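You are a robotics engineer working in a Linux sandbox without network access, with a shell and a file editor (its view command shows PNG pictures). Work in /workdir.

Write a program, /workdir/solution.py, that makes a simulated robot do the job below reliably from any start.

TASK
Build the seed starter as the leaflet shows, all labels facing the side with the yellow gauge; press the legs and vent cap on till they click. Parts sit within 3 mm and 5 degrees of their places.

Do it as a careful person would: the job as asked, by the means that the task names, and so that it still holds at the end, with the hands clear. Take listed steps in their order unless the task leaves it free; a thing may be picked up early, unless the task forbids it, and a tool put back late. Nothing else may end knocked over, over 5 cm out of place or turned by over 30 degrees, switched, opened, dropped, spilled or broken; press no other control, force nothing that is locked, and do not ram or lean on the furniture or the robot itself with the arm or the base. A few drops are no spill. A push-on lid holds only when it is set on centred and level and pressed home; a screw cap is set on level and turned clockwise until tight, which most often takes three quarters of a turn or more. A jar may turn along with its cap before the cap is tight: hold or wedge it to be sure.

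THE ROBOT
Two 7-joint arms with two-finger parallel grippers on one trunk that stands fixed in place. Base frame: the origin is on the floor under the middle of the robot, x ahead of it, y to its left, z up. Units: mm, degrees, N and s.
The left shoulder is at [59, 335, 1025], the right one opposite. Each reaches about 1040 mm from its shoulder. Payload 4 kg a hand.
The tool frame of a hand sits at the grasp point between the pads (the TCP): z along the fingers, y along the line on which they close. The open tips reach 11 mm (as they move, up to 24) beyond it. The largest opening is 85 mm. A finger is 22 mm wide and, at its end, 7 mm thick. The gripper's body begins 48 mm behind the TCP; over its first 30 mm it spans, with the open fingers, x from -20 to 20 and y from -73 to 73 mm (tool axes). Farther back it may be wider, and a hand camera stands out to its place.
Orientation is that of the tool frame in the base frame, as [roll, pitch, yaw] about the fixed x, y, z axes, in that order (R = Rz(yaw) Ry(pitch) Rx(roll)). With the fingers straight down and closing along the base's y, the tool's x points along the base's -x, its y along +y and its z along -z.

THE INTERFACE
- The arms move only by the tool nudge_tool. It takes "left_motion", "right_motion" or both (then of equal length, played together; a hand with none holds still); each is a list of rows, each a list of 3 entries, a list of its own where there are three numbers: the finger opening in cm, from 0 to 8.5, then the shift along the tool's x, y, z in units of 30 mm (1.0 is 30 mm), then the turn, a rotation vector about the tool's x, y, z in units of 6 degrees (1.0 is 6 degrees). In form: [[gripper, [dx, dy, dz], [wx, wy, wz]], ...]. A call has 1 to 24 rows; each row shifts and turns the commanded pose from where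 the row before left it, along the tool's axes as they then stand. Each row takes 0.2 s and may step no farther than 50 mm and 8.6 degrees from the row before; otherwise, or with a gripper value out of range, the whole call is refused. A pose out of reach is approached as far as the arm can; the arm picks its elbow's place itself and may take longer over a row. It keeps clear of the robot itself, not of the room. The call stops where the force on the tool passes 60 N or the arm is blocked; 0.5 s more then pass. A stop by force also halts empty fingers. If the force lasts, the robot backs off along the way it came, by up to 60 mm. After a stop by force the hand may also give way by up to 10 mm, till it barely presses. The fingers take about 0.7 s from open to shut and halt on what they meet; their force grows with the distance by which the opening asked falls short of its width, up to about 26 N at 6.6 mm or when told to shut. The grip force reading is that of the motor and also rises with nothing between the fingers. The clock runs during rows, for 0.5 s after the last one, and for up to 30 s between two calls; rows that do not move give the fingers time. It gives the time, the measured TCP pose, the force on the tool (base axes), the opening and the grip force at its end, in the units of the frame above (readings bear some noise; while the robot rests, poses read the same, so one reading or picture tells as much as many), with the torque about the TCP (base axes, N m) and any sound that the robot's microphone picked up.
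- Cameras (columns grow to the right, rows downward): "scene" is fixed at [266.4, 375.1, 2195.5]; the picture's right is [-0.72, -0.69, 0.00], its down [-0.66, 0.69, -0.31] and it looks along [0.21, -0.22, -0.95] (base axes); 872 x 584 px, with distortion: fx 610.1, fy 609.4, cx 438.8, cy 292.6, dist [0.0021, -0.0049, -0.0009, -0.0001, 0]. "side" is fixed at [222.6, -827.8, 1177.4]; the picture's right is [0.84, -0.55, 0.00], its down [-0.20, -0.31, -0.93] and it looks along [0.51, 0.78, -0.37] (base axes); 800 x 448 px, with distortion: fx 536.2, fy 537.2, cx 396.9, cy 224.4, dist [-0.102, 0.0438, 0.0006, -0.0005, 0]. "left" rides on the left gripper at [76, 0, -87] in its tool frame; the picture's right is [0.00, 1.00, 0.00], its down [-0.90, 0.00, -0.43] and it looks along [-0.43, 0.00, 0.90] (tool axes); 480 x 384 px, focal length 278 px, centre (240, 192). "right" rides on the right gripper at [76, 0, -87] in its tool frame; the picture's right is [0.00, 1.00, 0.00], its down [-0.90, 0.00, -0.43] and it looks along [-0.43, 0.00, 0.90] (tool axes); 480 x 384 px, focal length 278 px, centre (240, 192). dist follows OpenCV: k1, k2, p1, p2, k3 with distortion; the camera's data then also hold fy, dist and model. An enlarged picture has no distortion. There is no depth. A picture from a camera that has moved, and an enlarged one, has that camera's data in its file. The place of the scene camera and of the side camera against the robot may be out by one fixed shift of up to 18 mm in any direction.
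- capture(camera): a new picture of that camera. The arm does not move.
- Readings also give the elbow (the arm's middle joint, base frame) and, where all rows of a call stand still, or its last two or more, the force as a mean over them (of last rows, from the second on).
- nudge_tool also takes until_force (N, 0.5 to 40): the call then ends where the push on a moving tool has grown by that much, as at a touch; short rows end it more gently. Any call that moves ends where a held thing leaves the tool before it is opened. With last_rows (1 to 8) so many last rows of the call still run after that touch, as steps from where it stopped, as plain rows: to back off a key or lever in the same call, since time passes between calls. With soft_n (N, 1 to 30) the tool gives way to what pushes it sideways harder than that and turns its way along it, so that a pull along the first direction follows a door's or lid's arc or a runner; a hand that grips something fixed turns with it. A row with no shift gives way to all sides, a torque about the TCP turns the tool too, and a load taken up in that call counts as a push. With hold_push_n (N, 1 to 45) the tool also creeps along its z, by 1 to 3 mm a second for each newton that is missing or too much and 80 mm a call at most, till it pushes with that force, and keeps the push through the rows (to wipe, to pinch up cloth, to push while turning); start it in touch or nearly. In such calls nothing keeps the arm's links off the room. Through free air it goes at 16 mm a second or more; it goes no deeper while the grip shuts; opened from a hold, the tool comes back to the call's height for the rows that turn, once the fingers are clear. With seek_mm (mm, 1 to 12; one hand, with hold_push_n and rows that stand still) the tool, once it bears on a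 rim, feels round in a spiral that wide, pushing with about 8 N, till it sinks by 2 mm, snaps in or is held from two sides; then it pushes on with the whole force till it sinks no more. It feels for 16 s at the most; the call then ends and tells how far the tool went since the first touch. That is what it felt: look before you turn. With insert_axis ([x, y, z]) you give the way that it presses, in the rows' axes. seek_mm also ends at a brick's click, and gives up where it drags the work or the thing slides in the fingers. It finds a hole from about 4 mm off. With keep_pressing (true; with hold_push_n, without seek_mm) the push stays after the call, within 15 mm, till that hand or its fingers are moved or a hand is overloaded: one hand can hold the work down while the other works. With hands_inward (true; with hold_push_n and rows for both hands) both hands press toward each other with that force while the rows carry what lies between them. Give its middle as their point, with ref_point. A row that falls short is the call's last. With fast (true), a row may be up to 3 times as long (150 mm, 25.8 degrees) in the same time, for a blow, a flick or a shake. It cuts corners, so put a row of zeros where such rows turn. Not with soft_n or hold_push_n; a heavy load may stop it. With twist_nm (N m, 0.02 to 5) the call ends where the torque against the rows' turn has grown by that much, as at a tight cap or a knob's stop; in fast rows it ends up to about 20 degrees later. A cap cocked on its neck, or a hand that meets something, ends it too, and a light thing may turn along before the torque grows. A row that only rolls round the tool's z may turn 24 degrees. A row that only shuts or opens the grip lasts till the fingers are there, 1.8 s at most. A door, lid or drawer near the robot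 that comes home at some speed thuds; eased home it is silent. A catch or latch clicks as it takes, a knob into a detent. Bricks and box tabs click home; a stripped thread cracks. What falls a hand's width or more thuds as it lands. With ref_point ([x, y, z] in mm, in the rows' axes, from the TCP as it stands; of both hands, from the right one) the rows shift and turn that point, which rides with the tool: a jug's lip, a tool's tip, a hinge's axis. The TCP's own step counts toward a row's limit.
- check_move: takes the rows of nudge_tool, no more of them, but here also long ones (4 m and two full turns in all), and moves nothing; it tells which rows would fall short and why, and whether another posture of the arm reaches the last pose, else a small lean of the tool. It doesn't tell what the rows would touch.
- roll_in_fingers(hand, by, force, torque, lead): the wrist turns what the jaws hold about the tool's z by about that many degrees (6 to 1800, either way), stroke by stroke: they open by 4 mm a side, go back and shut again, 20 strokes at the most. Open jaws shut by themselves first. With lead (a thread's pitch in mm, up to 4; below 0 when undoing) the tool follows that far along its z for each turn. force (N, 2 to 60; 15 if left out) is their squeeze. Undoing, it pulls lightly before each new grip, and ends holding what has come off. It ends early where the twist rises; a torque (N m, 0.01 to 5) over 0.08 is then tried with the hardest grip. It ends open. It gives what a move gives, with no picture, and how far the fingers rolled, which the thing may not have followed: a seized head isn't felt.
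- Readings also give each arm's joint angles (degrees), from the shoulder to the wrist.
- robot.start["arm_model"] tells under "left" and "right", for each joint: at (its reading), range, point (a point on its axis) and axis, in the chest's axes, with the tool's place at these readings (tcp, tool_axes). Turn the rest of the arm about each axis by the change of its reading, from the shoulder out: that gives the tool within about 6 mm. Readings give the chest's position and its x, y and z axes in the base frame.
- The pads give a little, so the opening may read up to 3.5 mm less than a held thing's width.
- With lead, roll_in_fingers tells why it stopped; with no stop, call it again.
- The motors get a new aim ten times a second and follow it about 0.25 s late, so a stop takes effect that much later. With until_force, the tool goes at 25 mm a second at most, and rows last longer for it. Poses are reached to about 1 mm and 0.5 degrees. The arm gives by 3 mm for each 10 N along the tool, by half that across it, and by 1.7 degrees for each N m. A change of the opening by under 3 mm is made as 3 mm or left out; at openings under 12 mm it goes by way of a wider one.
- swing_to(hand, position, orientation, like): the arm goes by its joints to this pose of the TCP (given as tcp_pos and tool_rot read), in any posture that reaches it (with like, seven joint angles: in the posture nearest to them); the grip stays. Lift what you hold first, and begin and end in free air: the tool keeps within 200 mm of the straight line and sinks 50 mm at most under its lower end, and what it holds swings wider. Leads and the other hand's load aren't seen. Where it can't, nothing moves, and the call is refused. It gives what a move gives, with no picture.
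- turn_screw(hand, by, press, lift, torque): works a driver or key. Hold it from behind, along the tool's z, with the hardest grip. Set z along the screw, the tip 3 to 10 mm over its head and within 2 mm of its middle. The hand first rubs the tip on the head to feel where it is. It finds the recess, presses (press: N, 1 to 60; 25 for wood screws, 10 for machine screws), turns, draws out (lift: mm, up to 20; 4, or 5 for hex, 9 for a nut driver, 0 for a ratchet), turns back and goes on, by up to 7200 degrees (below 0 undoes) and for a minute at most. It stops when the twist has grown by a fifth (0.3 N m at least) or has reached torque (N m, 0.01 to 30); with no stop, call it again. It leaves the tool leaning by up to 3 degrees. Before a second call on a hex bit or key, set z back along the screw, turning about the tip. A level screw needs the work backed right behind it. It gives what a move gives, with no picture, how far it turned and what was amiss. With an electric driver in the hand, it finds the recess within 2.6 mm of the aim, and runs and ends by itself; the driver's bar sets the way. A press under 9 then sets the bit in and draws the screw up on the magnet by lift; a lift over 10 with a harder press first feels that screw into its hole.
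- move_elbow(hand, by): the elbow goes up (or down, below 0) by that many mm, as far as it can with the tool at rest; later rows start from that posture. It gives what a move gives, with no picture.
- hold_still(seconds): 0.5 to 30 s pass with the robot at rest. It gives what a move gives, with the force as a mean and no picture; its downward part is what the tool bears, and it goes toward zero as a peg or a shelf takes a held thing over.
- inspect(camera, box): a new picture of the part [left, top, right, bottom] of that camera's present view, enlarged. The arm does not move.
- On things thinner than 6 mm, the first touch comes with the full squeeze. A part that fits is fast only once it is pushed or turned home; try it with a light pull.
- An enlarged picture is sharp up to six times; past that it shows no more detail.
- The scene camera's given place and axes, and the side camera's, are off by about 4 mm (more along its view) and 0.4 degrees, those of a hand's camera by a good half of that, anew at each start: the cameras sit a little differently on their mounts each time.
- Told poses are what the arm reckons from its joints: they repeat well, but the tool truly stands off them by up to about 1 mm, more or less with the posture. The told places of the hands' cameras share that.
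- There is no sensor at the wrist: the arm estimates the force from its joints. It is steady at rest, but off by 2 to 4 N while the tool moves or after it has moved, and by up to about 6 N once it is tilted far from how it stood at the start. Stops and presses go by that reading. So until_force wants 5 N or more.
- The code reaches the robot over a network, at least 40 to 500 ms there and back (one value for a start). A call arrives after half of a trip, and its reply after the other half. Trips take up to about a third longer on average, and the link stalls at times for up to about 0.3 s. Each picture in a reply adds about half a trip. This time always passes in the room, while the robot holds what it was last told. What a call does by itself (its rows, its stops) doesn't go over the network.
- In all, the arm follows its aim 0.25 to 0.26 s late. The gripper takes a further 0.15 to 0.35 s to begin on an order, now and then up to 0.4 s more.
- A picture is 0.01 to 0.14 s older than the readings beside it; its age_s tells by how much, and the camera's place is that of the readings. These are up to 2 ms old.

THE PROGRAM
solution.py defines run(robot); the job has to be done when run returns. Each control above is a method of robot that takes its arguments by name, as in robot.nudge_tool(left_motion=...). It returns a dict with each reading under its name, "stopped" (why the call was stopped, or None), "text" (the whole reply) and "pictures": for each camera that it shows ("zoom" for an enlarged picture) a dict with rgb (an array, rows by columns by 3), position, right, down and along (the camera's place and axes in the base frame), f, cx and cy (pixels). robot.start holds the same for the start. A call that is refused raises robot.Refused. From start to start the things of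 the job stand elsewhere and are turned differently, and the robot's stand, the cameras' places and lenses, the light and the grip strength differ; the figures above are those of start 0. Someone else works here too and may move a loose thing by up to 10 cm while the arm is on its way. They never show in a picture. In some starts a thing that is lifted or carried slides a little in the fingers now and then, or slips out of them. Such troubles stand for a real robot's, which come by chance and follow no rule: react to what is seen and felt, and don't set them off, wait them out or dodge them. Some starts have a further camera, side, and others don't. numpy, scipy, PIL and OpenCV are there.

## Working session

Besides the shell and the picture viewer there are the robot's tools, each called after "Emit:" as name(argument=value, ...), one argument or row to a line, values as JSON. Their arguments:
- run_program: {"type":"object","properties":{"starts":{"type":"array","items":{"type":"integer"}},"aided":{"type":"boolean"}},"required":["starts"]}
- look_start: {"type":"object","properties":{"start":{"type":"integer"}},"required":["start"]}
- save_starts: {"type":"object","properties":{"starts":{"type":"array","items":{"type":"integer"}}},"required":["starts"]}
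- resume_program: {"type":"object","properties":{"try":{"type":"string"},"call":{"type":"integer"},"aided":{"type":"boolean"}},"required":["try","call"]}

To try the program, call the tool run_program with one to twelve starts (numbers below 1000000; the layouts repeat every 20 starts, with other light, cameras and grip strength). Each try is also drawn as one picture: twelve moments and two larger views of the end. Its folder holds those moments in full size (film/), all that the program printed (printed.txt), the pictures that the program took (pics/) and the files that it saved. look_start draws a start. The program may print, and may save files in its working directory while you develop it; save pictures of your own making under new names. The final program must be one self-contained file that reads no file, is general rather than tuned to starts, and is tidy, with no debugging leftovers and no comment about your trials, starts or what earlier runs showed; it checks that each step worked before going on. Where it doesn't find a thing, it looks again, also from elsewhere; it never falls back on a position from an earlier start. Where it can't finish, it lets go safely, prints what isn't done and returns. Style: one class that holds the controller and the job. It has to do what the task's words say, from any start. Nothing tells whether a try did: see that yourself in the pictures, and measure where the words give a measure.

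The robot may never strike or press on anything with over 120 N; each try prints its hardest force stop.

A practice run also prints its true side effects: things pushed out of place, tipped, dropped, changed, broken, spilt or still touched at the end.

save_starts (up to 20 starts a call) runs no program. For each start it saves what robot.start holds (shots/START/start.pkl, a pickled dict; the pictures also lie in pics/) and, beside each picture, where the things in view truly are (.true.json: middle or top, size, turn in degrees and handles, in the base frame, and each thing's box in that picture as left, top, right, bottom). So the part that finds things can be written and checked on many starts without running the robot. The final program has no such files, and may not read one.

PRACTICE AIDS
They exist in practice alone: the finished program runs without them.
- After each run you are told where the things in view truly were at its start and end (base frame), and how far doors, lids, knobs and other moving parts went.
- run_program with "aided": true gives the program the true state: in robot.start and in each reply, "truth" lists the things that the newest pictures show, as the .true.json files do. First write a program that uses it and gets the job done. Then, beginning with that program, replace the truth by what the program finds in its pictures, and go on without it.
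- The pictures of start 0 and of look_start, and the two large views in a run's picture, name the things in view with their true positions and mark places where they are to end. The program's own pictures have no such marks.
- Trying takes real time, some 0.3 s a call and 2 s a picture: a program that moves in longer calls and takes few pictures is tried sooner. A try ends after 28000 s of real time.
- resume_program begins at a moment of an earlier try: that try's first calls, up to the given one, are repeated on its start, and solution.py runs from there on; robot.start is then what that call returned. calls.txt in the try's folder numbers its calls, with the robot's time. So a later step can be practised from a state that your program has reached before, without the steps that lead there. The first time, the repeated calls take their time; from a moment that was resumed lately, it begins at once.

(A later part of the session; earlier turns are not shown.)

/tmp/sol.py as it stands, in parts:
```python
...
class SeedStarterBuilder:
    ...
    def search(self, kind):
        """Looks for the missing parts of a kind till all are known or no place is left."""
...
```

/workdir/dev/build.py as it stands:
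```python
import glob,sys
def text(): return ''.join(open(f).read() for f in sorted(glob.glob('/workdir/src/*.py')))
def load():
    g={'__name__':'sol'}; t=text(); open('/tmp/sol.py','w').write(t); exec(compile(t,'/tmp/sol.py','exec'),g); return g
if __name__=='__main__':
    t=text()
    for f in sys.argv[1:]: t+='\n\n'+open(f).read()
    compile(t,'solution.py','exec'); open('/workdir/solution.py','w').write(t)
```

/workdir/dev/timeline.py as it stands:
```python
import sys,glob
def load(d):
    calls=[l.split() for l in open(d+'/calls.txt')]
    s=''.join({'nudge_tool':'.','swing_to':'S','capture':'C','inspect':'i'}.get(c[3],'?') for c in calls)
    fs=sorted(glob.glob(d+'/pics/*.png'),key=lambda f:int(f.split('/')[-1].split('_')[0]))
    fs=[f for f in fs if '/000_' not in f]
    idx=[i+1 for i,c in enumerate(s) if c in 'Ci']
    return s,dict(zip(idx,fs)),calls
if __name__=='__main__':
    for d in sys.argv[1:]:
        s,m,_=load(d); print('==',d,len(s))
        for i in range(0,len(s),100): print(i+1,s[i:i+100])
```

```bash
cd /workdir; cat src/30_class.py src/40_vision.py
```

```text
class SeedStarterBuilder:
    """The controller of both arms and the job that they do."""

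    def __init__(self, robot):
        self.robot = robot
        self.readings = robot.start
        self.sounds = ""
        self.table = TABLE_GUESS
        self.camera_error = {camera: np.eye(4) for camera in ("scene", *HANDS)}
        self.shoulder = {hand: np.add(robot.start["chest position"],
                                      robot.start["arm_model"][hand]["point"][0]) * (1, 1, 0)
                         + (0, 0, robot.start["chest position"][2]) for hand in HANDS}
        self.offset = {}
        self.lens = {hand: self.unpack(robot.start["pictures"][hand], hand) for hand in HANDS}
        self.aim = {hand: self.tool(hand) for hand in HANDS}
        self.grip = dict.fromkeys(HANDS, 85.0)
        self.load = dict.fromkeys(HANDS)
        self.parked = dict.fromkeys(HANDS, False)
        self.tray = None
        self.things = []
        self.shunned = []
        self.tried = []
        self.trail = {}
        self.white = {}
        self.steps = []
        self.chance = np.random.default_rng(0)

    @staticmethod
    def require(success, what):
        if not success:
            raise RuntimeError(what)

    # ------------------------------------------------------------------------------- the arms

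    def command(self, control, **arguments):
        self.readings = getattr(self.robot, control)(**arguments)
        self.sounds += str(self.readings.get("heard", ""))
        return not self.readings["stopped"]

    def tool(self, hand):
        """The measured pose of a hand."""
        pose = pose_at(self.readings[hand + "_tcp_pos"])
        pose[:3, :3] = Rotation.from_euler("xyz", self.readings[hand + "_tool_rot"],
                                           degrees=True).as_matrix()
        return pose

    def opening(self, hand):
        return float(np.clip(self.readings[hand + "_grip_width"], 0, 85))

    def force(self, hand):
        return np.array(self.readings[hand + "_ft_force"], float)

    def tangled(self, hand):
        """Whether an arm's wrist has turned over, so that it lacks its usual range."""
        roll, bend = self.readings[hand + "_joint angles"][4:6]
        return abs(roll) > 110 or bend < 0

    def follow(self, hand, poses, **options):
        """Sends a hand through poses, one a row; False if it was stopped."""
        for first in range(0, len(poses), 24):
            rows = []
            for pose in poses[first:first + 24]:
                step = inverse(self.aim[hand]) @ pose
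                rows.append([self.grip[hand] / 10, (step[:3, 3] / 30).tolist(),
                             (turn_of(step) / 6).tolist()])
                self.aim[hand] = pose
            self.parked[hand] = False
            if not self.command("nudge_tool", **{hand + "_motion": rows}, **options):
                self.aim[hand] = self.tool(hand)
                return False
        return True

    def set_grip(self, hand, opening):
        self.grip[hand] = min(opening, 85.0)
        self.follow(hand, [self.aim[hand]])

    def open_wide(self, hand):
        if self.opening(hand) < 80:
            self.set_grip(hand, 85)

    def wrist(self, hand, tool):
        """From the shoulder to the wrist."""
        return tool[..., :3, 3] - HAND_LENGTH * tool[..., :3, 2] - self.shoulder[hand]

    def heading(self, hand, tool):
        """The camera's side, counted on from the arm's own direction as the wrist turns it."""
        arm = azimuth(self.wrist(hand, tool))
        return arm + wrapped(azimuth(tool[..., :3, 1]) + 90 - arm)

    def within_reach(self, hand, tool):
        """The pose, drawn level towards the shoulder as far as the arm needs."""
        wrist = self.wrist(hand, tool)
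        level = np.hypot(*wrist[:2])
        most = np.sqrt(max(LONGEST_SPAN ** 2 - wrist[2] ** 2, 1))
        return shifted(tool, np.r_[wrist[:2], 0] * min(most / level - 1, 0))

    def way(self, hand, start, end, pace=42.0):
        """Poses from start to end, easing in and out and turning the way the wrist allows."""
        headings = [self.heading(hand, pose) for pose in (start, end)]
        first, last = (upright((0, 0, 0), -heading) @ pose
                       for heading, pose in zip(headings, (start, end)))
        swing = turn_of(inverse(first) @ last)
        turn = abs(headings[1] - headings[0]) + np.linalg.norm(swing)
        length = np.linalg.norm(end[:3, 3] - start[:3, 3])
        if length < 0.01 and turn < 0.01:
            return []
        count = int(np.ceil(1.5 * max((length + 1.5 * turn) / pace, turn / 8)))
        poses = []
        for share in np.arange(1, count + 1) / count:
            share = share * share * (3 - 2 * share)
            pose = (upright((0, 0, 0), headings[0] + share * (headings[1] - headings[0]))
                    @ first @ pose_at(turn=share * swing))
            pose[:3, 3] = start[:3, 3] + share * (end[:3, 3] - start[:3, 3])
            poses.append(self.within_reach(hand, pose))
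        return poses

    def glide(self, hand, *stations, lead=(), pace=42.0):
        """Moves through free air by straight stretches and makes up for what the arm lags."""
        poses, last = list(lead), [self.aim[hand], *lead][-1]
        for station in stations:
            station = self.within_reach(hand, station)
            poses += self.way(hand, last, station, pace)
            last = station
        if not self.follow(hand, poses):
            return False
        for _ in range(2):
            miss = inverse(self.tool(hand)) @ last
            if np.linalg.norm(miss[:3, 3]) < 1.5 and np.linalg.norm(turn_of(miss)) < 0.8:
                return True
            self.aim[hand] = self.tool(hand)
            if not self.follow(hand, self.way(hand, self.aim[hand], last, pace)):
                return False
        return np.linalg.norm(self.tool(hand)[:3, 3] - last[:3, 3]) < 4

    def bulk(self, hand):
        """Points on a hand and its load, in the tool's frame."""
        load = self.load[hand]
        if not load:
            return np.vstack(hand_points(round(self.grip[hand])))
        return np.vstack([*hand_points(round(load.width)),
                          carried(load.hold, SHAPES[load.thing.kind].skin)])

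    def lowest(self, hand, tool):
        return carried(tool, self.bulk(hand))[:, 2].min()

    def relief(self):
        """Heights over the bench in cells, with the leaflet and all things somewhat widened."""
        heights = np.full((GRID, GRID), self.table + 12, np.float32)
        boxes = [corners for thing in self.standing()
                 for corners in carried(thing.pose, SHAPES[thing.kind].corners)]
        for corners in sorted(boxes, key=lambda corners: corners[:, 2].max()):
            cv2.fillConvexPoly(heights, cv2.convexHull(cells(corners)),
                               max(float(corners[:, 2].max()), self.table + 12))
        (left, near), (_, far) = cells(self.tray.pose[:3, 3] + [(150, -240, 0), (0, 240, 0)])
        slope = self.table + np.minimum(1.2 * CELL * np.arange(GRID - left), 230)
        heights[near:far, left:] = np.maximum(heights[near:far, left:], slope)
        return cv2.dilate(heights, cv2.getStructuringElement(cv2.MORPH_ELLIPSE, (9, 9)))

    def headroom(self, hand, tools):
        """For each pose, the least height of the tool at which hand and load pass over all."""
        relief, bulk = self.relief(), self.bulk(hand)
        points = [carried(tool, bulk) for tool in tools]
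        return np.array([tool[2, 3] + 15 + (relief[tuple(cells(each).T[::-1])] - each[:, 2]).max()
                         for tool, each in zip(tools, points)])

    def summit(self):
        """The top of the highest thing on the table, the dome's at the least."""
        return max([self.table + CHIMNEY_TOP] + [
            carried(thing.pose, SHAPES[thing.kind].points)[:, 2].max()
            for thing in self.standing()])

    def above_all(self, hand, tool):
        """The pose, raised till the hand and its load clear the highest thing on the table."""
        return raised(tool, max(self.summit() + 22 - self.lowest(hand, tool), 0))

    def aloft(self, hand, tool):
        """The pose at travelling height; a load goes no higher than it has to."""
        if not self.load[hand]:
            return self.above_all(hand, tool)
        return raised(tool, max(self.headroom(hand, [tool])[0] - tool[2, 3], 0))

    def carry(self, hand, goal):
        """Takes the load to a goal by the lowest of a few bows, away from the table's edge."""
        start = self.aim[hand]
        line = [start] + self.way(hand, start, goal, 30)
        run = (goal - start)[:3, 3] * (1, 1, 0)
        share = np.linspace(0, 1, len(line))
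        share = share * share * (3 - 2 * share)
        apart = abs(np.subtract.outer(*[np.arange(len(line))] * 2))
        bows = []
        for bend in (0, -0.5, 0.5, -1, 1):
            poses = [shifted(pose, bend * each * (1 - each) * np.cross(run, (0, 0, 1)))
                     for pose, each in zip(line, share)]
            needs = self.headroom(hand, poses)
            needs[[0, -1]] = np.maximum(needs[[0, -1]], (start[2, 3], goal[2, 3]))
            levels = (needs - 16 * np.maximum(apart - 1, 0)).max(1)
            poses = [self.within_reach(hand, raised(pose, level - pose[2, 3]))
                     for pose, level in zip(poses, levels)]
            brink = np.maximum(self.tray.pose[0, 3] - 110 - np.array(poses)[:, 0, 3], 0)
            strain = np.minimum(self.strain(hand, np.array(poses)), 30)
            bows.append((np.mean(levels + brink / 2 + strain) + 4 * abs(bend), len(bows), poses))
        poses = min(bows)[2]
        return self.glide(hand, goal, lead=self.way(hand, start, poses[0], 30) + poses[1:], pace=30)

    def travel(self, hand, goal):
        """Goes up, over and down, passing in front of the leaflet behind the tray."""
        if self.tangled(hand):
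            self.park(hand)
        ends = [self.above_all(hand, self.aim[hand]), self.above_all(hand, goal)]
        level = max(ends[0][2, 3], ends[1][2, 3])
        detour = []
        if self.tray and abs(ends[0][1, 3] - ends[1][1, 3]) > 120:
            back = self.tray.pose[0, 3] + 80
            detour = [shifted(end, (back - end[0, 3], 0, 0)) for end in ends if end[0, 3] > back]
        if np.linalg.norm(turn_of(inverse(ends[0]) @ ends[1])) > 20 and not self.parked[hand]:
            ends, detour = ([raised(each, level - each[2, 3]) for each in poses]
                            for poses in (ends, detour))
        return self.glide(hand, ends[0], *detour, ends[1], goal)

    def feel_down(self, hand, goal, step=1.5, up=UP):
        """Goes down to a goal in short steps till something is touched; returns the way left."""
        self.aim[hand] = self.tool(hand)
        height = (self.aim[hand] - goal)[:3, 3] @ up
        heights = np.linspace(height, 0, max(int(np.ceil(height / step)), 1) + 1)
        self.follow(hand, [shifted(goal, each * up) for each in heights[1:]], until_force=6.0)
        return (self.tool(hand) - goal)[:3, 3] @ up

    def park(self, hand):
        """Takes an arm aside, out of the other's way and the scene camera's view."""
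        if self.parked[hand]:
            return
        side = HANDS[hand]
        self.glide(hand, raised(self.aloft(hand, self.aim[hand]), 50))
        goal = tool_pose(self.shoulder[hand] + (90, side * 330, 25), side * 60)
        angles = Rotation.from_matrix(goal[:3, :3]).as_euler("xyz", degrees=True)
        try:
            self.command("swing_to", hand=hand, position=goal[:3, 3].tolist(),
                         orientation=angles.tolist(), like=[-75, 10, 0, 100, 0, 70, 0])
            self.aim[hand] = self.tool(hand)
        except self.robot.Refused:
            self.glide(hand, goal)
        self.parked[hand] = True

    def give_way(self, hand):
        """Parks the other arm."""
        self.park(other_hand(hand))

    # ------------------------------------------------------------------------------- pictures

    def unpack(self, shot, camera):
        """A picture with its camera's pose as corrected by the calibration."""
        told = np.eye(4)
        told[:3] = np.c_[shot["right"], shot["down"], shot["along"], shot["position"]]
        picture = Record(rgb=cv2.GaussianBlur(np.asarray(shot["rgb"], np.float32), (0, 0), 0.6),
                         focal=np.array([shot["f"], shot.get("fy", shot["f"])]),
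                         centre=np.array([shot["cx"], shot["cy"]]) - 0.5,
                         camera=camera, told=told, screens=[])
        if camera in HANDS:
            # The readings and the pictures tell a hand's place with a steady offset between them.
            offset = (told @ inverse(CAMERA_MOUNT) - self.tool(camera))[:3, 3]
            self.offset[camera] = 0.7 * self.offset.get(camera, offset) + 0.3 * offset
            told[:3, 3] -= self.offset[camera]
            picture.pose = told @ self.camera_error[camera]
            picture.screens = hand_screens(told @ inverse(CAMERA_MOUNT), self.opening(camera))
        else:
            picture.pose = self.camera_error[camera] @ told
        return picture

    def capture(self, camera):
        return self.unpack(self.robot.capture(camera=camera)["pictures"][camera], camera)

    def enlarge(self, camera, low, high):
        reply = self.robot.inspect(camera=camera, box=[int(round(v)) for v in (*low, *high)])
        return self.unpack(reply["pictures"]["zoom"], camera)

    def close_up(self, hand, points, margin=6.0):
        """The hand camera's picture, enlarged to the part that shows the points."""
        view = self.view_from(hand, self.tool(hand), self.opening(hand))
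        pixels, depth = self.project(view, points)
        size = np.array(view.rgb.shape[1::-1])
        pad = margin * view.focal[0] / np.median(depth)
        low, high = np.clip([pixels.min(0) - pad, pixels.max(0) + pad], 0, size)
        half = size / 2 * np.clip(((high - low) / size).max(), 1 / 6, 1)
        if half[0] > 0.45 * size[0]:
            return self.capture(hand)
        middle = np.clip((low + high) / 2, half, size - half)
        return self.enlarge(hand, middle - half, middle + half)

    def view_from(self, hand, tool, opening):
        """The geometry of the picture that a hand would take at a pose."""
        view = Record(**vars(self.lens[hand]))
        view.pose = tool @ CAMERA_MOUNT @ self.camera_error[hand]
        view.screens = hand_screens(tool, opening)
        return view

    @staticmethod
    def project(picture, points):
        seen = (points - picture.pose[:3, 3]) @ picture.pose[:3, :3]
        depth = np.maximum(seen[..., 2], 1.0)
        return seen[..., :2] / depth[..., None] * picture.focal + picture.centre, depth

    @staticmethod
    def sample(picture, pixels):
        pixels = pixels.astype(np.float32)
        return cv2.remap(picture.rgb, pixels[..., 0], pixels[..., 1], cv2.INTER_LINEAR,
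                         borderMode=cv2.BORDER_REPLICATE)

    def in_sight(self, picture, points, screens=()):
        """Which points lie in the picture and behind none of the screens' boxes."""
        pixels, _ = self.project(picture, points)
        seen = ((pixels > 3) & (pixels < np.array(picture.rgb.shape[1::-1]) - 4)).all(-1)
        for pose, boxes in list(screens) + picture.screens:
            local = inverse(pose)
            eye = carried(local, picture.pose[:3, 3])
            seen &= crossing(boxes + np.repeat((-0.8, 0.8), 3), eye,
                             carried(local, points) - eye) > 1
        return seen

    # -------------------------------------------------------------- fitting models to edges

    def outline(self, picture, kind, pose, screens=()):
        """Visible points of a thing's outlines (own frame), their normals and their pieces."""
        edges = SHAPES[kind].edges
        pixels = [self.project(picture, carried(pose, piece.points))[0] for piece in edges]
        corners = [cv2.convexHull(each.astype(np.float32), returnPoints=False)[:, 0]
                   for each in pixels]
        eye = carried(inverse(pose), picture.pose[:3, 3])
        sides = []
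        for each, index in zip(pixels, corners):
            run = each[np.roll(index, -1)] - each[index]
            length = np.linalg.norm(run, axis=1) + 1e-9
            sides.append((each[index], np.c_[run[:, 1], -run[:, 0]] / length[:, None], length))
        points, normals, pieces = [np.zeros((0, 3))], [np.zeros((0, 2))], [np.zeros(0, int)]
        for number, (piece, index) in enumerate(zip(edges, corners)):
            aloft = eye - piece.points[-1]
            if piece.facing and aloft[2] < 0.5 * np.linalg.norm(aloft):
                continue
            _, normal, length = sides[number]
            way = np.r_[0, np.cumsum(length)]
            stops = np.arange(1.0, way[-1], np.clip(way[-1] / 160, 2, 12))
            side = np.searchsorted(way, stops) - 1
            share = ((stops - way[side]) / length[side])[:, None]
            point = ((1 - share) * piece.points[index][side]
                     + share * piece.points[np.roll(index, -1)][side])
            pixel = self.project(picture, carried(pose, point))[0]
            keep = np.ones(len(point), bool)
            for other in (*piece.within, *piece.beyond):
                start, outward, _ = sides[other]
                inside = (((pixel[:, None] - start) * outward).sum(-1) < 0).all(1)
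                keep &= inside == (other in piece.within)
            points.append(point[keep])
            normals.append(normal[side][keep])
            pieces.append(np.full(keep.sum(), number))
        points, normals, pieces = np.vstack(points), np.vstack(normals), np.concatenate(pieces)
        seen = self.in_sight(picture, carried(pose, points), screens)
        return points[seen], normals[seen], pieces[seen]

    def profiles(self, picture, kind, pose, pivot, screens, reach):
        """Colours and edge strengths across the outline, and how it moves with the pose."""
        points, normals, pieces = self.outline(picture, kind, pose, screens)
        if len(points) < 4:
            return None
        world = carried(pose, points)
        pixels, depth = self.project(picture, world)
        scale = picture.focal[0] / np.median(depth)
        half = int(np.ceil(reach * scale)) + 7
        across = np.arange(-half, half + 1.0)
        line = pixels[:, None] + normals[:, None] * across[:, None]
        along = np.c_[-normals[:, 1], normals[:, 0]][:, None]
        colours = np.mean([self.sample(picture, line + along * k) for k in (-2, -1, 0, 1, 2)], 0)
        logs = np.log(colours + 8)
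        drop = np.zeros_like(logs)
        drop[:, 2:-2] = (logs[:, :-4] + logs[:, 1:-3] - logs[:, 3:-1] - logs[:, 4:]) / 2
        strength = np.zeros(drop.shape[:2])
        for number in np.unique(pieces):
            tints = SHAPES[kind].edges[number].tints
            strength[pieces == number] = (drop[pieces == number] @ tints).max(-1)
        local = carried(inverse(pivot), world)
        slopes = np.stack([
            ((self.project(picture, carried(pivot @ pose_at(step[:3], step[3:]), local))[0]
              - pixels) * normals).sum(1) for step in np.eye(6) * 0.01], 1) / 0.01
        return Record(colours=colours, strength=np.maximum(strength, 0), slopes=slopes,
                      half=half, scale=scale)

    @staticmethod
    def edge_places(cut, window):
        """Offsets of the edges next to the outline, where inner and outer colour mix evenly."""
        across = np.arange(-cut.half, cut.half + 1)
        rows = np.arange(len(cut.strength))
        nearness = np.exp(-0.5 * (across / window) ** 2) * (abs(across) <= cut.half - 4)
        peak = (np.sqrt(cut.strength) * nearness).argmax(1)
        peak = np.clip(peak, 4, 2 * cut.half - 4)
        patch = cut.colours[rows[:, None], peak[:, None] + np.arange(-3, 4)]
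        change = patch[:, 0] - patch[:, -1]
        steps = np.maximum((-np.diff(patch, axis=1) * change[:, None]).sum(-1), 0) ** 2 + 1e-6
        offsets = across[peak] + steps @ np.arange(-2.5, 3) / steps.sum(1)
        return offsets, np.clip(cut.strength[rows, peak], 0, 1)

    def fit(self, pictures, kind, guess, spread, pivot=None, screens=()):
        """The pose of a thing from its outlines, with the share of them that really show.

        `spread` tells how far the guess may be out: three shifts and three turns about the
        axes of `pivot`, which are by default the base's, through the thing's middle.
        """
        spread = np.array(spread, float)
        if pivot is None:
            pivot = upright(carried(guess, (0, 0, SHAPES[kind].height / 2)))
        hold = inverse(pivot) @ guess
        size = np.linalg.norm(carried(hold, SHAPES[kind].points), axis=1).max()
        reach = 2 * np.hypot(spread[:3].max(), size * np.radians(spread[3:].max()))
        draws = np.random.default_rng(0).normal(size=(1500, 6))
        change, score = np.zeros(6), 0.0
        for stage, share in enumerate((1, 0.5, 0.2, 0.1, 0.05, 0, 0, 0)):
            here = pivot @ pose_at(change[:3], change[3:])
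            cuts = [self.profiles(picture, kind, here @ hold, here, screens,
                                  max(reach * share, 1.5)) for picture in pictures]
            cuts = [cut for cut in cuts if cut]
            if not cuts:
                return guess, 0.0
            if stage < 3:
                trials = np.vstack([np.zeros(6), draws * spread * share])
                merit = sum(self.support(cut, trials, reach * share / 12) for cut in cuts)
                merit = merit / len(cuts) - 0.008 * (((change + trials) / spread) ** 2).sum(1)
                change = change + trials[merit.argmax()]
                continue
            found = [self.edge_places(cut, max(reach * share, 0.5) * cut.scale + 1.5)
                     for cut in cuts]
            offsets, weights = (np.concatenate(each) for each in zip(*found))
            slopes = np.vstack([cut.slopes for cut in cuts])
            noise = np.concatenate([np.full(len(cut.slopes), 0.4 + 0.08 * cut.scale)
                                    for cut in cuts])
            step = np.zeros(6)
            for slack in (4, 2, 1, 1):
                miss = (offsets - slopes @ step) / noise
                trust = 0.25 * weights ** 2 / (1 + (miss / slack) ** 2) / noise ** 2
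                step = np.linalg.solve(slopes.T * trust @ slopes + np.diag(spread ** -2.0),
                                       slopes.T * trust @ offsets - change / spread ** 2)
            change = change + step
            score = ((weights > 0.3) & (abs(miss) < 2.5)).sum() / max(len(miss), 25)
        return pivot @ pose_at(change[:3], change[3:]) @ hold, float(score)

    @staticmethod
    def support(cut, trials, blur):
        """Mean edge strength under the outline for each trial change of the pose."""
        width = 2 * int(blur * cut.scale) + 1
        strength = cv2.dilate(np.tanh(cut.strength).astype(np.float32), np.ones((1, width)))
        strength = cv2.blur(strength, (width, 1))
        index = np.clip(np.rint(cut.slopes @ trials.T).astype(int) + cut.half, 0, 2 * cut.half)
        return np.take_along_axis(strength, index, 1).mean(0)

    # --------------------------------------------------------------------- finding loose things

    def top_view(self, pictures, area, height):
        """The pictures laid out on a level plane, at 2 mm a cell; NaN where none shows it."""
        grid = np.stack(np.meshgrid(np.arange(area[0], area[2], 2.0),
                                    np.arange(area[1], area[3], 2.0), [height]), -1)[:, :, 0]
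        colours = np.full(grid.shape, np.nan, np.float32)
        for picture in pictures:
            pixels, depth = self.project(picture, grid)
            seen = ((pixels > 1) & (pixels < np.array(picture.rgb.shape[1::-1]) - 2)).all(-1)
            blur = picture.focal[0] / np.median(depth) * 0.8
            smooth = Record(rgb=cv2.GaussianBlur(picture.rgb, (0, 0), blur))
            colours[seen] = self.sample(smooth, pixels)[seen]
        return np.log(colours + 8)

    @staticmethod
    def table_colour(logs):
        """The commonest light colour of a top view."""
        logs = logs[np.isfinite(logs[..., 0])]
        light = logs.mean(1)
        return np.median(logs[light > np.percentile(light, 70) - 0.25], axis=0)

    def spot(self, pictures, area, kinds):
        """Likely poses of things of these kinds in an area of the table, best first."""
        views = {height: self.top_view(pictures, area, self.table + height)
                 for height in {0}.union(*(SIGHTS[kind].heights for kind in kinds))}
        if np.isfinite(views[0]).sum() < 3000:
            return {kind: [] for kind in kinds}
        table = self.table_colour(views[0])
        spots = {}
        for kind in kinds:
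            mask = np.ones(views[0].shape[:2], np.float32)
            for height in SIGHTS[kind].heights:
                red, green, blue = np.moveaxis(views[height] - table, -1, 0)
                mask *= SIGHTS[kind].colour(red - green, blue - (red + green) / 2,
                                            (red + green + blue) / 3)
            spots[kind] = [(area[0] + 2 * column, area[1] + 2 * row, yaw)
                           for row, column, yaw in self.matches(mask, kind)]
        return spots

    @staticmethod
    def matches(mask, kind):
        """Cells and yaws at which a thing's plan fills the mask and its surroundings do not."""
        look = SIGHTS[kind]
        radius = max(np.linalg.norm(plan, axis=1).max() for plan in look.plan)
        half = int(radius / 2) + 6
        yaws = np.arange(0, look.period, 6 if radius > 60 else 15)
        best, best_yaw = np.full(mask.shape, -1, np.float32), np.zeros(mask.shape)
        for yaw in yaws:
            stencil = np.zeros((2 * half + 1, 2 * half + 1), np.float32)
            for plans, value in ((look.plan, 1), (look.holes, 0)):
                for plan in plans:
                    corners = (carried(upright((0, 0, 0), yaw), plan)[:, :2] / 2 + half) * 16
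                    cv2.fillConvexPoly(stencil, corners.astype(np.int32), value, shift=4)
            around = (cv2.dilate(stencil, np.ones((9, 9))) - cv2.dilate(stencil, np.ones((3, 3))))
            match = cv2.filter2D(mask, -1, stencil / stencil.sum() - 0.8 * around / around.sum(),
                                 borderType=cv2.BORDER_CONSTANT)
            best_yaw[match > best] = yaw
            best = np.maximum(best, match)
        found = []
        while best.max() > look.least and len(found) < COUNTS[kind] + 3:
            row, column = np.unravel_index(best.argmax(), best.shape)
            found.append((row, column, best_yaw[row, column]))
            cv2.circle(best, (int(column), int(row)), int(radius * 0.35), -1, -1)
        return found
```

```bash
cd /workdir; cat dev/hook.py dev/x_drop2.py dev/offline.py dev/t_95.py; ls runs | tail -30; grep -h "cap" runs/043_*/log.txt | head -20
```

```text
# ---- development hook: logging and overlays
import pickle, time as _time
np.set_printoptions(suppress=True, precision=2, linewidth=200)
_LOG = open('log.txt', 'w'); _B = SeedStarterBuilder; _N = Record(calls=0, pics=0, fits=0, depth=0, truth=None, quiet=False)
def log(*a): print('  ' * _N.depth + ' '.join(str(x) for x in a), file=_LOG, flush=True)
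def P(T): return '[%.1f %.1f %.1f | yaw %.1f tilt %.1f]' % (*T[:3, 3], azimuth(T[:3, 2]) if 45 < tilt_of(T) < 135 else azimuth(T[:3, 0]), tilt_of(T))
def _s(v):
    if isinstance(v, np.ndarray) and v.shape == (4, 4): return P(v)
    if isinstance(v, Record):
        if hasattr(v, 'grasp'): return 'plan(%s cost %.1f lean %s w %s play %s drop %s%s)' % (v.hand, v.cost, v.grasp.lean, v.grasp.width, v.play, v.drop, ' ASIDE' * v.aside)
        if hasattr(v, 'kind') and hasattr(v, 'seat'): return v.kind + P(v.seat)
        if hasattr(v, 'kind') and hasattr(v, 'pose'): return v.kind + P(v.pose)
        return 'rec'
    if isinstance(v, (list, tuple)): return '(%s)' % ','.join(_s(x) for x in v) if len(v) < 4 else '<%d>' % len(v)
    if isinstance(v, float): return '%.2f' % v
    return str(v)[:60]
def _wrap(name):
    f = getattr(_B, name, None)
    if not f: return
    def g(self, *a, **k):
        log('>', name, *[_s(x) for x in a], '@%d t=%.0f' % (_N.calls, self.readings['time_s'])); _N.depth += 1
        try: r = f(self, *a, **k)
        finally: _N.depth -= 1
        if r is not None: log('<', name, _s(r))
        return r
    setattr(_B, name, g)
for _n in "find_tray survey read_rack install pick hand_over lower_load press check_seat feel_down check_load recover set_down examine identify tap unload look_round tick_off".split(): _wrap(_n)
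class _Count:
    def __init__(s, r): s._r = r; s.start = r.start; s.Refused = r.Refused
    def __getattr__(s, n):
        f = getattr(s._r, n)
        def g(**k):
            _N.calls += 1
            try: r = f(**k)
            except s._r.Refused as e: log('REFUSED', n, e); raise
            if r.get('stopped') and 'as much as was asked' not in r['stopped']: log('STOP', r['stopped'][:150])
            if r.get('heard'): log('HEARD', r['heard'], '@%d' % _N.calls)
            if r.get('truth') and n in ('capture', 'inspect'): _N.truth = r['truth']
            for l in r['text'].split('\n'):
                if 'reach' in l or 'slid' in l or 'slip' in l: log('NOTE', l[:200])
            return r
        return g
_fit = _B.fit
def _fit2(self, pictures, kind, guess, spread, pivot=None, screens=()):
    pose, score = _fit(self, pictures, kind, guess, spread, pivot, screens)
    pic = pictures[0]
    if pic.camera != 'scene' and not _N.quiet:
        _N.fits += 1; im = np.ascontiguousarray(pic.rgb[:, :, ::-1].clip(0, 255).astype(np.uint8))
        for T, c in ((guess, (255, 0, 255)), (pose, (0, 255, 255))):
            for u in self.project(pic, carried(T, self.outline(pic, kind, T, screens)[0]))[0]: cv2.circle(im, (int(u[0] * 16), int(u[1] * 16)), 12, c, -1, cv2.LINE_AA, 4)
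        name = 'f%03d' % _N.fits; cv2.putText(im, '%s %.2f' % (kind, score), (150, 14), 0, .45, (0, 255, 255)); cv2.imwrite(name + '.jpg', im)
        pickle.dump(dict(pic={**vars(pic), 'rgb': pic.rgb.clip(0, 255).round().astype(np.uint8)}, kind=kind, guess=guess, spread=spread, pivot=pivot, screens=list(screens), pose=pose), open(name + '.pkl', 'wb'))
        pv = upright(carried(guess, (0, 0, SHAPES[kind].height / 2))) if pivot is None else pivot
        d = inverse(pv) @ pose @ inverse(guess) @ pv
        log(name, kind, '%.2f' % score, P(pose), 'd', d[:3, 3].round(1), turn_of(d).round(1))
    return pose, score
_B.fit = _fit2
_init = _B.__init__
def _init2(self, robot): _init(self, _Count(robot))
_B.__init__ = _init2
def dump(b):
    for t in b.things: log('   ', t.kind, P(t.pose), 'mid', middle_of(t).round(1), 'loose' if t.loose else 'fixed', round(getattr(t, 'score', 0), 2))
_req = _B.require
def _req2(ok, what):
    if not ok: log('FAIL', what)
    _req(ok, what)
_B.require = staticmethod(_req2)
_inst = _B.install
def _inst2(self, *a):
    pickle.dump({k: v for k, v in vars(self).items() if k not in ('robot', 'readings', 'lens')}, open('state%d.pkl' % _N.calls, 'wb'))
    try: _inst(self, *a)
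    except RuntimeError as e: log('GAVE UP', a[0].kind, e); raise
_B.install = _inst2
_fd = _B.feel_down
def _fd2(self, hand, goal, *a, **k):
    m0 = self.tool(hand); r = _fd(self, hand, goal, *a, **k); m = self.tool(hand)
    log('  miss before', (m0 - goal)[:2, 3], 'after', (m - goal)[:2, 3], 'rot', turn_of(m @ inverse(goal)), 'F', self.force(hand), 'w', self.opening(hand))
    return r
_B.feel_down = _fd2
_pr = _B.press
def _pr2(self, hand, *a):
    m0 = self.tool(hand); r = _pr(self, hand, *a); m = self.tool(hand)
    log('  pressed', (m - m0)[:3, 3], 'rot', turn_of(m @ inverse(m0)), 'F', self.force(hand), 'w', self.opening(hand)); return r
_B.press = _pr2
_th = _B.take_hold
def _th2(self, hand, *a):
    try: _th(self, hand, *a)
    finally: log('  held w', self.opening(hand), 'F', self.force(hand))
_B.take_hold = _th2
_sv = _B.survey
def _sv2(self, *a):
    r = _sv(self, *a); dump(self); return r
_B.survey = _sv2
_id = _B.identify
def _id2(self, pictures, kind, point):
    pickle.dump(dict(state={k: v for k, v in vars(self).items() if k not in ('robot', 'readings', 'lens')}, kind=kind, point=point,
                     pics=[{**vars(p), 'rgb': p.rgb.clip(0, 255).round().astype(np.uint8)} for p in pictures]), open('id%d.pkl' % _N.calls, 'wb'))
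    _N.quiet = True
    try: r = _id(self, pictures, kind, point)
    finally: _N.quiet = False
    ims = []
    for pic in pictures:
        im = np.ascontiguousarray(pic.rgb[:, :, ::-1].clip(0, 255).astype(np.uint8)); ims.append(im)
        if r:
            for u in self.project(pic, carried(r.pose, self.outline(pic, kind, r.pose)[0]))[0]: cv2.circle(im, (int(u[0] * 16), int(u[1] * 16)), 12, (255, 255, 0), -1, cv2.LINE_AA, 4)
    cv2.imwrite('id%d.jpg' % _N.calls, np.hstack(ims)); log('IDENT', kind, '@%d' % _N.calls, r and (P(r.pose), round(r.score, 2)))
    return r
_B.identify = _id2
_cal = _B.calibrate
def _cal2(self):
    _cal(self); log('CAL table %.2f' % self.table, P(self.tray.pose), [(h, self.camera_error[h][:3, 3].round(1), turn_of(self.camera_error[h]).round(2)) for h in HANDS])
_B.calibrate = _cal2
import traceback
_run = run
def run(robot):
    try: _run(robot)
    except Exception: log(traceback.format_exc()); print(traceback.format_exc()[-300:])
    log('calls', _N.calls)
_gl = _B.glide
def _gl2(self, hand, *st, **k):
    r = _gl(self, hand, *st, **k)
    if not r: log('GLIDE', hand, 'to', P(st[-1]), 'at', P(self.tool(hand)), 'F', self.force(hand), 'j', self.readings[hand + '_joint angles'], self.readings['text'].split('\n')[0][:150])
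    return r
_B.glide = _gl2
_hd = _B.holds
def _hd2(self, hand):
    r = _hd(self, hand)
    if not r: log('  not held: w', self.opening(hand))
    return r
_B.holds = _hd2
_tg = _B.tangled
def _tg2(self, hand):
    r = _tg(self, hand)
    if r: log('TANGLED', hand, self.readings[hand + '_joint angles'])
    return r
_B.tangled = _tg2
# drops chosen parts part-way through their first carry
_D = Record(todo=None, carrying=False)
_carry = _B.carry
def _carry2(self, hand, goal):
    if _D.todo is None:
        seed = int(abs(sum(self.robot.start['left_tcp_pos'])) * 10); rng = np.random.default_rng(seed)
        _D.todo = {'red label': [0, rng.uniform(0.01, 0.06)], 'blue label': [1, rng.uniform(0.03, 0.25)], 'dome': [0, rng.uniform(0.55, 0.9)]}
        if seed % 2: _D.todo['deck'] = [0, rng.uniform(0.6, 0.9)]
        log('INJECT', _D.todo)
    load = self.load[hand]; kind = load.thing.kind
    far = np.linalg.norm((goal - self.aim[hand])[:2, 3]) > 100
    if far and kind in _D.todo:
        _D.todo[kind][0] -= 1
        if _D.todo[kind][0] < 0: _D.carrying = _D.todo.pop(kind)[1]
    return _carry(self, hand, goal)
_B.carry = _carry2
_follow = _B.follow
def _follow2(self, hand, poses, **k):
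    if not _D.carrying: return _follow(self, hand, poses, **k)
    share, _D.carrying = _D.carrying, False
    way = np.cumsum([0] + [np.linalg.norm((a - b)[:2, 3]) for a, b in zip(poses, poses[1:])])
    if not _follow(self, hand, poses[:int(np.searchsorted(way, share * way[-1])) + 1]): return False
    load = self.load[hand]
    log('DROPPED', load.thing.kind, '%.2f' % share, P(self.tool(hand) @ load.hold), '@%d' % _N.calls)
    self.set_grip(hand, max(load.width + 6, 12)); self.set_grip(hand, 0)
    return False
_B.follow = _follow2
"""Rebuilds the builder's state of a finished unaided run from its recorded pictures."""
import sys,json,pickle,numpy as np,cv2
sys.path.insert(0,'/workdir/dev')
import build
from timeline import load
from PIL import Image
g=build.load(); B=g['SeedStarterBuilder']; R=g['Record']
globals().update({k:v for k,v in g.items() if not k.startswith('__')})
class Off(B):
    def __init__(self,run,start=None):
        self.run=run; self.pattern,self.files,_=load(run); self.keys=sorted(self.files); self.at=0
        st=pickle.load(open(f'/workdir/shots/{start}/start.pkl','rb')) if start is not None else pickle.load(open('/workdir/shots/0/start.pkl','rb'))
        B.__init__(self,R(start=st,Refused=KeyError)); self.fixed=dict(self.offset) if start is not None else {h:np.zeros(3) for h in HANDS}
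        self.cam='left'; self.tools={}
    def pic(self,call,camera,opening=85):
        f=self.files[call]; j=json.load(open(f[:-3]+'json')); j['rgb']=np.array(Image.open(f).convert('RGB'))
        if camera in HANDS:
            told=np.eye(4); told[:3]=np.c_[j['right'],j['down'],j['along'],j['position']]
            self.tools[camera]=shifted(told@inverse(CAMERA_MOUNT),-self.fixed[camera]); self._open=opening
        return self.unpack(j,camera)
    def tool(self,hand): return getattr(self,'tools',{}).get(hand,B.tool(self,hand))
    def opening(self,hand): return getattr(self,'_open',85)
    def seek(self,call): self.at=[i for i,k in enumerate(self.keys) if k>=call][0]
    def nxt(self,camera):
        self.at+=1; return self.pic(self.keys[self.at-1],camera)
    def capture(self,camera): return self.nxt(camera)
    def enlarge(self,camera,low,high): return self.nxt(camera)
    def look_from(self,hand,tool,points): return self.nxt(hand)
    def park(self,hand): pass
    def seat_upto(self,n):
        for s in self.steps[:n]:
            s.thing=part(s.kind,s.seat,loose=False); self.things.append(s.thing)
def P(p): return '[%.1f %.1f %.1f | yaw %.0f tilt %.0f]'%(*p[:3,3],azimuth(p[:3,0]),tilt_of(p))
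def draw(b,pics,things,out,scale=1.3):
    ims=[]
    for p in pics:
        im=cv2.resize(np.clip(p.rgb,0,255).astype(np.uint8),None,fx=scale,fy=scale)
        for kind,pose in things:
            pts=b.outline(p,kind,pose)[0]
            for q in (b.project(p,carried(pose,pts))[0]+.5)*scale: cv2.circle(im,(int(q[0]),int(q[1])),1,(0,255,255),-1)
        ims.append(im)
    Image.fromarray(np.hstack(ims)).save(out)
import sys; sys.path.insert(0,'/workdir/dev')
from offline import *
b=Off('runs/044_start95',95); b.find_tray(); b.steps=b.leaflet(); print('tray',P(b.tray.pose),b.table)
b.seat_upto(14); b.seek(502); scene=b.survey(); b.seek(509); b.read_rack()
for t in b.things:
    if t.loose: print(t.kind,P(t.pose),round(t.score,2))
pickle.dump({k:v for k,v in vars(b).items() if k not in('robot',)},open('/tmp/s95.pkl','wb'))
k='red label'
print('clues scene',np.round(b.clues(scene,k)))
for c in (492,523): print('clues',c,np.round(b.clues([b.pic(c,'right')],k)))
for hands in (('right',)*3,('left',)*3):
  pics=[b.pic(c,h) for c,h in zip((525,527,530),hands)]
  pt=np.array([605,-112,750.])
  print('merit',b.match_colours(pics,k,pt)[0])
  t=b.identify(pics,k,pt)
  if t:
    print(hands[0],P(t.pose),middle_of(t),t.score,b.shows_colour(pics,t),b.has_room(t)); draw(b,pics,[(k,t.pose)],f'/tmp/id95{hands[0]}.png')
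042_start82
042_start83
042_start84
042_start85
042_start86
042_start87
042_start88
042_start89
042_start90
042_start91
043_start11
043_start13
043_start16
043_start19
043_start2
043_start3
043_start6
043_start8
044_start100
044_start101
044_start102
044_start103
044_start92
044_start93
044_start94
044_start95
044_start96
044_start97
044_start98
044_start99
    cap [462.6 -36.5 741.7 | yaw 0.0 tilt 0.0] mid [462.6 -36.5 749.7] loose 1.0
> install cap[615.1 70.5 888.1 | yaw 0.1 tilt 0.0] @719 t=1643
  > pick cap[462.6 -36.5 741.7 | yaw 0.0 tilt 0.0] plan(left cost 0.1 lean 10 w 38 play 16 drop 0) [616.5 69.5 888.1 | yaw -0.5 tilt 0.0] @719 t=1643
    f179 cap 0.65 [459.5 -37.9 741.1 | yaw -0.6 tilt 0.0] d [-3.1 -1.4 -0.6] [ 0.   0.  -0.6]
  > lower_load right cap[615.1 70.5 888.1 | yaw 0.1 tilt 0.0] [0.0 0.0 0.0 | yaw 30.0 tilt 0.0] 0 @730 t=1672
      f180 cap 0.92 [580.7 70.2 916.0 | yaw 29.6 tilt 0.3] d [-0.6 -0.1  0.4] [-0.   0.2  0.1]
  > check_seat right cap[615.2 69.9 890.6 | yaw 29.5 tilt 0.3] cap[615.1 70.5 888.1 | yaw 0.1 tilt 0.0] @741 t=1691
    f182 cap 1.00 [615.1 69.9 891.1 | yaw 29.5 tilt 0.2] d [-0.3 -0.2  2.9] [-0.1 -0.2 -0. ]
    > tick_off cap[615.1 69.9 891.1 | yaw 29.5 tilt 0.2] cap[615.1 70.5 888.1 | yaw 0.1 tilt 0.0] @743 t=1693
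    cap [577.4 249.4 740.8 | yaw -0.2 tilt 0.1] mid [577.4 249.4 748.8] loose 0.87
    f129 cap 0.77 [577.1 252.4 740.8 | yaw -0.6 tilt 0.1] d [-0.2  3.  -0.1] [ 0.  -0.  -0.4]
> install cap[715.1 70.3 887.4 | yaw -0.1 tilt 0.0] @616 t=1223
  > pick cap[577.1 252.4 740.8 | yaw -0.6 tilt 0.1] plan(left cost 0.2 lean 10 w 38 play 16 drop 0) [715.3 70.6 887.4 | yaw -0.3 tilt 0.0] @616 t=1223
    f268 cap 0.78 [576.6 252.3 740.3 | yaw -0.0 tilt 0.1] d [-0.6 -0.1 -0.5] [0.  0.1 0.6]
  > lower_load left cap[715.1 70.3 887.4 | yaw -0.1 tilt 0.0] [0.0 0.0 0.0 | yaw 75.0 tilt 0.0] 0 @624 t=1237
      f269 cap 0.91 [680.1 71.3 915.9 | yaw 74.4 tilt 0.5] d [0.  0.  0.2] [ 0.1 -0.   0. ]
  > check_seat left cap[716.1 68.9 887.4 | yaw 75.4 tilt 0.3] cap[715.1 70.3 887.4 | yaw -0.1 tilt 0.0] @637 t=1257
    f271 cap 1.00 [716.3 69.9 889.8 | yaw 75.2 tilt 0.2] d [ 0.4 -0.3  2.4] [ 0.1 -0.1  0. ]
    > tick_off cap[716.3 69.9 889.8 | yaw 75.2 tilt 0.2] cap[715.1 70.3 887.4 | yaw -0.1 tilt 0.0] @639 t=1259
    cap [561.0 74.4 740.4 | yaw -0.0 tilt 0.0] mid [561.   74.4 748.4] loose 0.97
```

```bash
cd /workdir; python - <<'E'
import glob,re,numpy as np
rows=[]
for f in sorted(glob.glob('runs/*/log.txt')):
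    L=open(f).read().split('\n')
    for i,l in enumerate(L):
        if '> check_seat' in l and ' cap[' in l:
            for m in L[i+1:i+4]:
                r=re.search(r'f\d+ cap ([\d.]+) \[.*tilt ([\d.]+)\] d \[(.*?)\]',m)
                if r:
                    d=[float(x) for x in r.group(3).split()]
                    rows.append((f.split('/')[1],float(r.group(1)),float(r.group(2)),*d)); break
for r in rows[-70:]: print(r)
z=np.array([r[5] for r in rows[-70:]]); print(len(z),z.mean(),z.std(),z.min(),z.max())
for kind in ('leg','pot','deck','dome','red label','yellow label','blue label'):
    rows=[]
    for f in sorted(glob.glob('runs/*/log.txt'))[-70:]:
        L=open(f).read().split('\n')
        for i,l in enumerate(L):
            if '> check_seat' in l and ' %s['%kind in l:
                for m in L[i+1:i+4]:
                    r=re.search(r'f\d+ %s ([\d.]+) \[.*tilt ([\d.]+)\] d \[(.*?)\]'%kind,m)
                    if r:
                        rows.append((float(r.group(1)),float(r.group(2)),*[float(x) for x in r.group(3).split()])); break
    a=np.array(rows); print(kind,len(a),'mean',a.mean(0).round(2),'sd',a.std(0).round(2),'z pct',np.percentile(a[:,4],[0,5,50,95,99,100]).round(1))
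E
```

```text
('015_start0', 1.0, 0.8, 2.8, -1.1, 2.1)
('015_start1', 1.0, 0.1, 0.7, -0.1, 2.5)
('015_start3', 1.0, 0.3, 2.7, -2.0, 2.2)
('016_start20', 0.97, 0.3, 0.8, -0.1, 2.9)
('016_start23', 1.0, 0.1, -0.7, 0.4, 3.4)
('016_start26', 0.99, 0.3, 0.2, -0.2, 3.7)
('016_start31', 1.0, 0.3, 0.5, 0.6, 3.7)
('016_start34', 0.07, 0.4, 0.6, -0.3, -0.3)
('016_start34', 0.17, 0.0, 1.0, -0.6, -1.0)
('016_start38', 0.96, 0.1, -0.4, -0.3, 2.9)
('020_start10', 0.99, 0.1, -0.0, -0.2, 2.6)
('020_start12', 0.98, 0.1, -0.5, 0.1, 2.4)
('020_start13', 1.0, 0.1, 0.0, -0.3, 2.4)
('020_start16', 0.98, 0.3, -0.5, 0.3, 2.4)
('020_start2', 0.97, 0.1, 0.0, 0.0, 2.7)
('020_start28', 0.99, 0.1, 1.0, -0.8, 2.4)
('020_start3', 1.0, 0.1, 0.2, -1.1, 2.4)
('020_start35', 0.99, 0.0, -0.6, 0.1, 2.2)
('020_start6', 0.99, 0.2, 0.2, -0.4, 3.0)
('020_start7', 1.0, 0.1, -0.0, 0.9, 2.1)
('020_start9', 0.99, 0.1, -0.0, -0.2, 2.6)
('028_start19', 1.0, 0.1, 0.3, -0.1, 2.5)
('029_start40', 0.98, 0.4, 0.2, -0.0, 2.6)
('029_start41', 1.0, 0.2, 0.5, 0.4, 2.1)
('029_start42', 1.0, 0.1, 0.5, -0.9, 2.6)
('029_start44', 0.98, 0.9, 0.2, -0.1, 2.0)
('029_start45', 0.96, 1.0, 0.3, 0.0, 2.3)
('029_start47', 0.99, 0.3, 1.4, 0.2, 1.9)
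('029_start48', 1.0, 0.2, -0.6, 0.4, 2.5)
('029_start51', 1.0, 0.0, 0.4, -0.2, 1.5)
('029_start54', 0.92, 0.2, 0.6, -0.4, 2.3)
('029_start57', 0.96, 1.3, 0.1, -0.2, 2.1)
('029_start58', 0.99, 0.8, -0.5, 0.1, 2.4)
('029_start59', 1.0, 0.1, 1.0, -0.3, 2.1)
('038_start40', 1.0, 0.3, 0.1, -0.4, 2.7)
('039_start0', 0.95, 0.5, 0.4, 0.3, 2.2)
('039_start12', 1.0, 0.2, 0.5, 0.1, 2.1)
('039_start15', 0.98, 0.2, 0.4, -0.3, 2.3)
('039_start2', 0.92, 0.2, 0.2, 0.3, 2.7)
('039_start9', 0.99, 0.1, -0.1, -0.3, 2.9)
('040_start14', 0.89, 0.1, 0.6, -0.5, 2.5)
('040_start16', 0.92, 0.5, 1.0, -0.5, 2.6)
('040_start17', 0.96, 1.3, 0.3, -0.4, 2.4)
('040_start4', 0.98, 1.1, 0.7, -0.4, 2.3)
('040_start5', 0.96, 0.6, -0.1, -0.1, 2.3)
('043_start11', 1.0, 0.2, -0.3, -0.2, 2.9)
('043_start13', 1.0, 0.2, 0.4, -0.3, 2.4)
('043_start16', 0.91, 0.1, 0.5, 0.2, 2.3)
('043_start19', 1.0, 0.0, 0.3, -0.1, 2.3)
('043_start2', 0.97, 0.2, -0.3, -0.3, 2.8)
('043_start3', 1.0, 0.1, -0.1, -0.4, 2.1)
('043_start6', 1.0, 0.3, 0.9, -0.3, 2.4)
('043_start8', 1.0, 0.1, 0.3, 0.1, 2.3)
53 2.352830188679245 0.7162806906289523 -1.0 3.7
leg 219 mean [0.89 0.1  0.52 0.   1.14] sd [0.03 0.07 0.49 0.39 0.42] z pct [-0.3  0.5  1.1  1.9  2.2  2.6]
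pot 320 mean [ 0.89  0.48  0.18 -0.1   0.94] sd [0.07 0.3  0.51 0.54 0.56] z pct [-0.3  0.2  0.9  1.6  2.7  5.2]
deck 59 mean [ 0.84  0.59 -0.12  0.16  0.03] sd [0.1  0.5  0.51 0.81 1.57] z pct [-8.5 -1.  -0.2  2.5  3.1  3.4]
dome 60 mean [0.81 0.82 0.17 0.24 0.44] sd [0.17 0.65 0.76 1.47 2.16] z pct [-2.8 -2.3 -0.2  6.4  6.6  6.7]
red label 106 mean [0.99 0.54 0.02 0.04 0.07] sd [0.02 0.51 0.73 0.53 0.6 ] z pct [-1.3 -0.9 -0.   1.   1.3  1.8]
yellow label 105 mean [ 0.99  0.5   0.18 -0.04  0.01] sd [0.04 0.48 0.67 0.54 0.57] z pct [-2.5 -0.8  0.1  0.7  1.2  1.8]
blue label 105 mean [0.99 0.54 0.13 0.02 0.07] sd [0.04 0.55 0.76 0.54 0.64] z pct [-1.9 -0.9  0.   1.   1.6  2. ]
```

```bash
cd /workdir; grep -h HEARD runs/*/log.txt | sed 's/^ *//; s/@.*//' | sort | uniq -c; python - <<'E'
import glob,re,collections,numpy as np
c=collections.Counter()
for f in sorted(glob.glob('runs/*/log.txt')):
    stack=[]
    for l in open(f):
        d=(len(l)-len(l.lstrip()))//2
        s=l.strip()
        if s.startswith('> '):
            stack=stack[:d]+[s.split()[1]+(':'+re.match(r'\w+',s.split()[2]).group(0) if s.split()[1]=='install' else '')]
        if s.startswith('HEARD'):
            c[(s.split('@')[0],'/'.join(stack[:d]))]+=1
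for k,v in sorted(c.items()): print(v,k)
E
grep -h -B6 -A3 "> press" runs/043_start11/log.txt | tail -24
```

```text
    298 HEARD snap 
     19 HEARD thud 
2 ('HEARD snap ', 'install:cap/lower_load/feel_down')
49 ('HEARD snap ', 'install:cap/press')
247 ('HEARD snap ', 'install:leg/press')
3 ('HEARD thud ', '')
3 ('HEARD thud ', 'install:blue/recover')
4 ('HEARD thud ', 'install:cap/lower_load')
1 ('HEARD thud ', 'install:leg/lower_load')
1 ('HEARD thud ', 'install:pot/lower_load')
1 ('HEARD thud ', 'install:pot/recover')
4 ('HEARD thud ', 'install:red/lower_load')
2 ('HEARD thud ', 'install:red/recover')
  < press True
    pressed [ 0.   0.  -1.4] rot [-0.05 -0.09  0.  ] F [-1.  -0.3  3.3] w 16.0
--
    > check_load left @262 t=647
      f058 leg 0.89 [565.5 137.2 769.8 | yaw -0.1 tilt 1.2] d [-0.4  0.1  1. ] [ 0.2 -1.1  0. ]
    f059 peg 1.00 [567.5 171.4 741.4 | yaw 0.1 tilt 0.0] d [ 2.5 -0.9 -0.2] [ 0.  0. -0.]
    > feel_down left [568.4 171.4 788.2 | yaw 0.1 tilt 178.9] 1.20 @265 t=650
    < feel_down 5.72
      miss before [-0.23 -0.11] after [-0.13 -0.11] rot [-0.14  0.03 -0.  ] F [-0.3 -0.7  0.3] w 15.7
  > press left @266 t=655
    HEARD snap @269
  < press True
    pressed [ 0.   0.4 -1.3] rot [ 0. -0. -0.] F [-0.3 -1.3  2.5] w 15.7
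--
    > check_load right @731 t=1676
      f180 cap 0.92 [580.7 70.2 916.0 | yaw 29.6 tilt 0.3] d [-0.6 -0.1  0.4] [-0.   0.2  0.1]
    f181 dome 0.77 [616.2 69.8 792.3 | yaw -0.5 tilt 0.4] d [-0.7  0.5  0.1] [-0.1 -0.4 -0. ]
    > feel_down right [614.9 70.1 909.6 | yaw -0.6 tilt 169.8] 1.20 @734 t=1678
    < feel_down 8.65
      miss before [0.29 0.46] after [-0.21  0.06] rot [ 0.26 -0.39  0.13] F [ 1.3 -1.   8.3] w 37.8
  > press right @736 t=1685
    HEARD snap @737
  < press True
    pressed [ 0.1  0.  -1.2] rot [-0.1   0.   -0.12] F [ 1.1 -1.2 11. ] w 37.8
```

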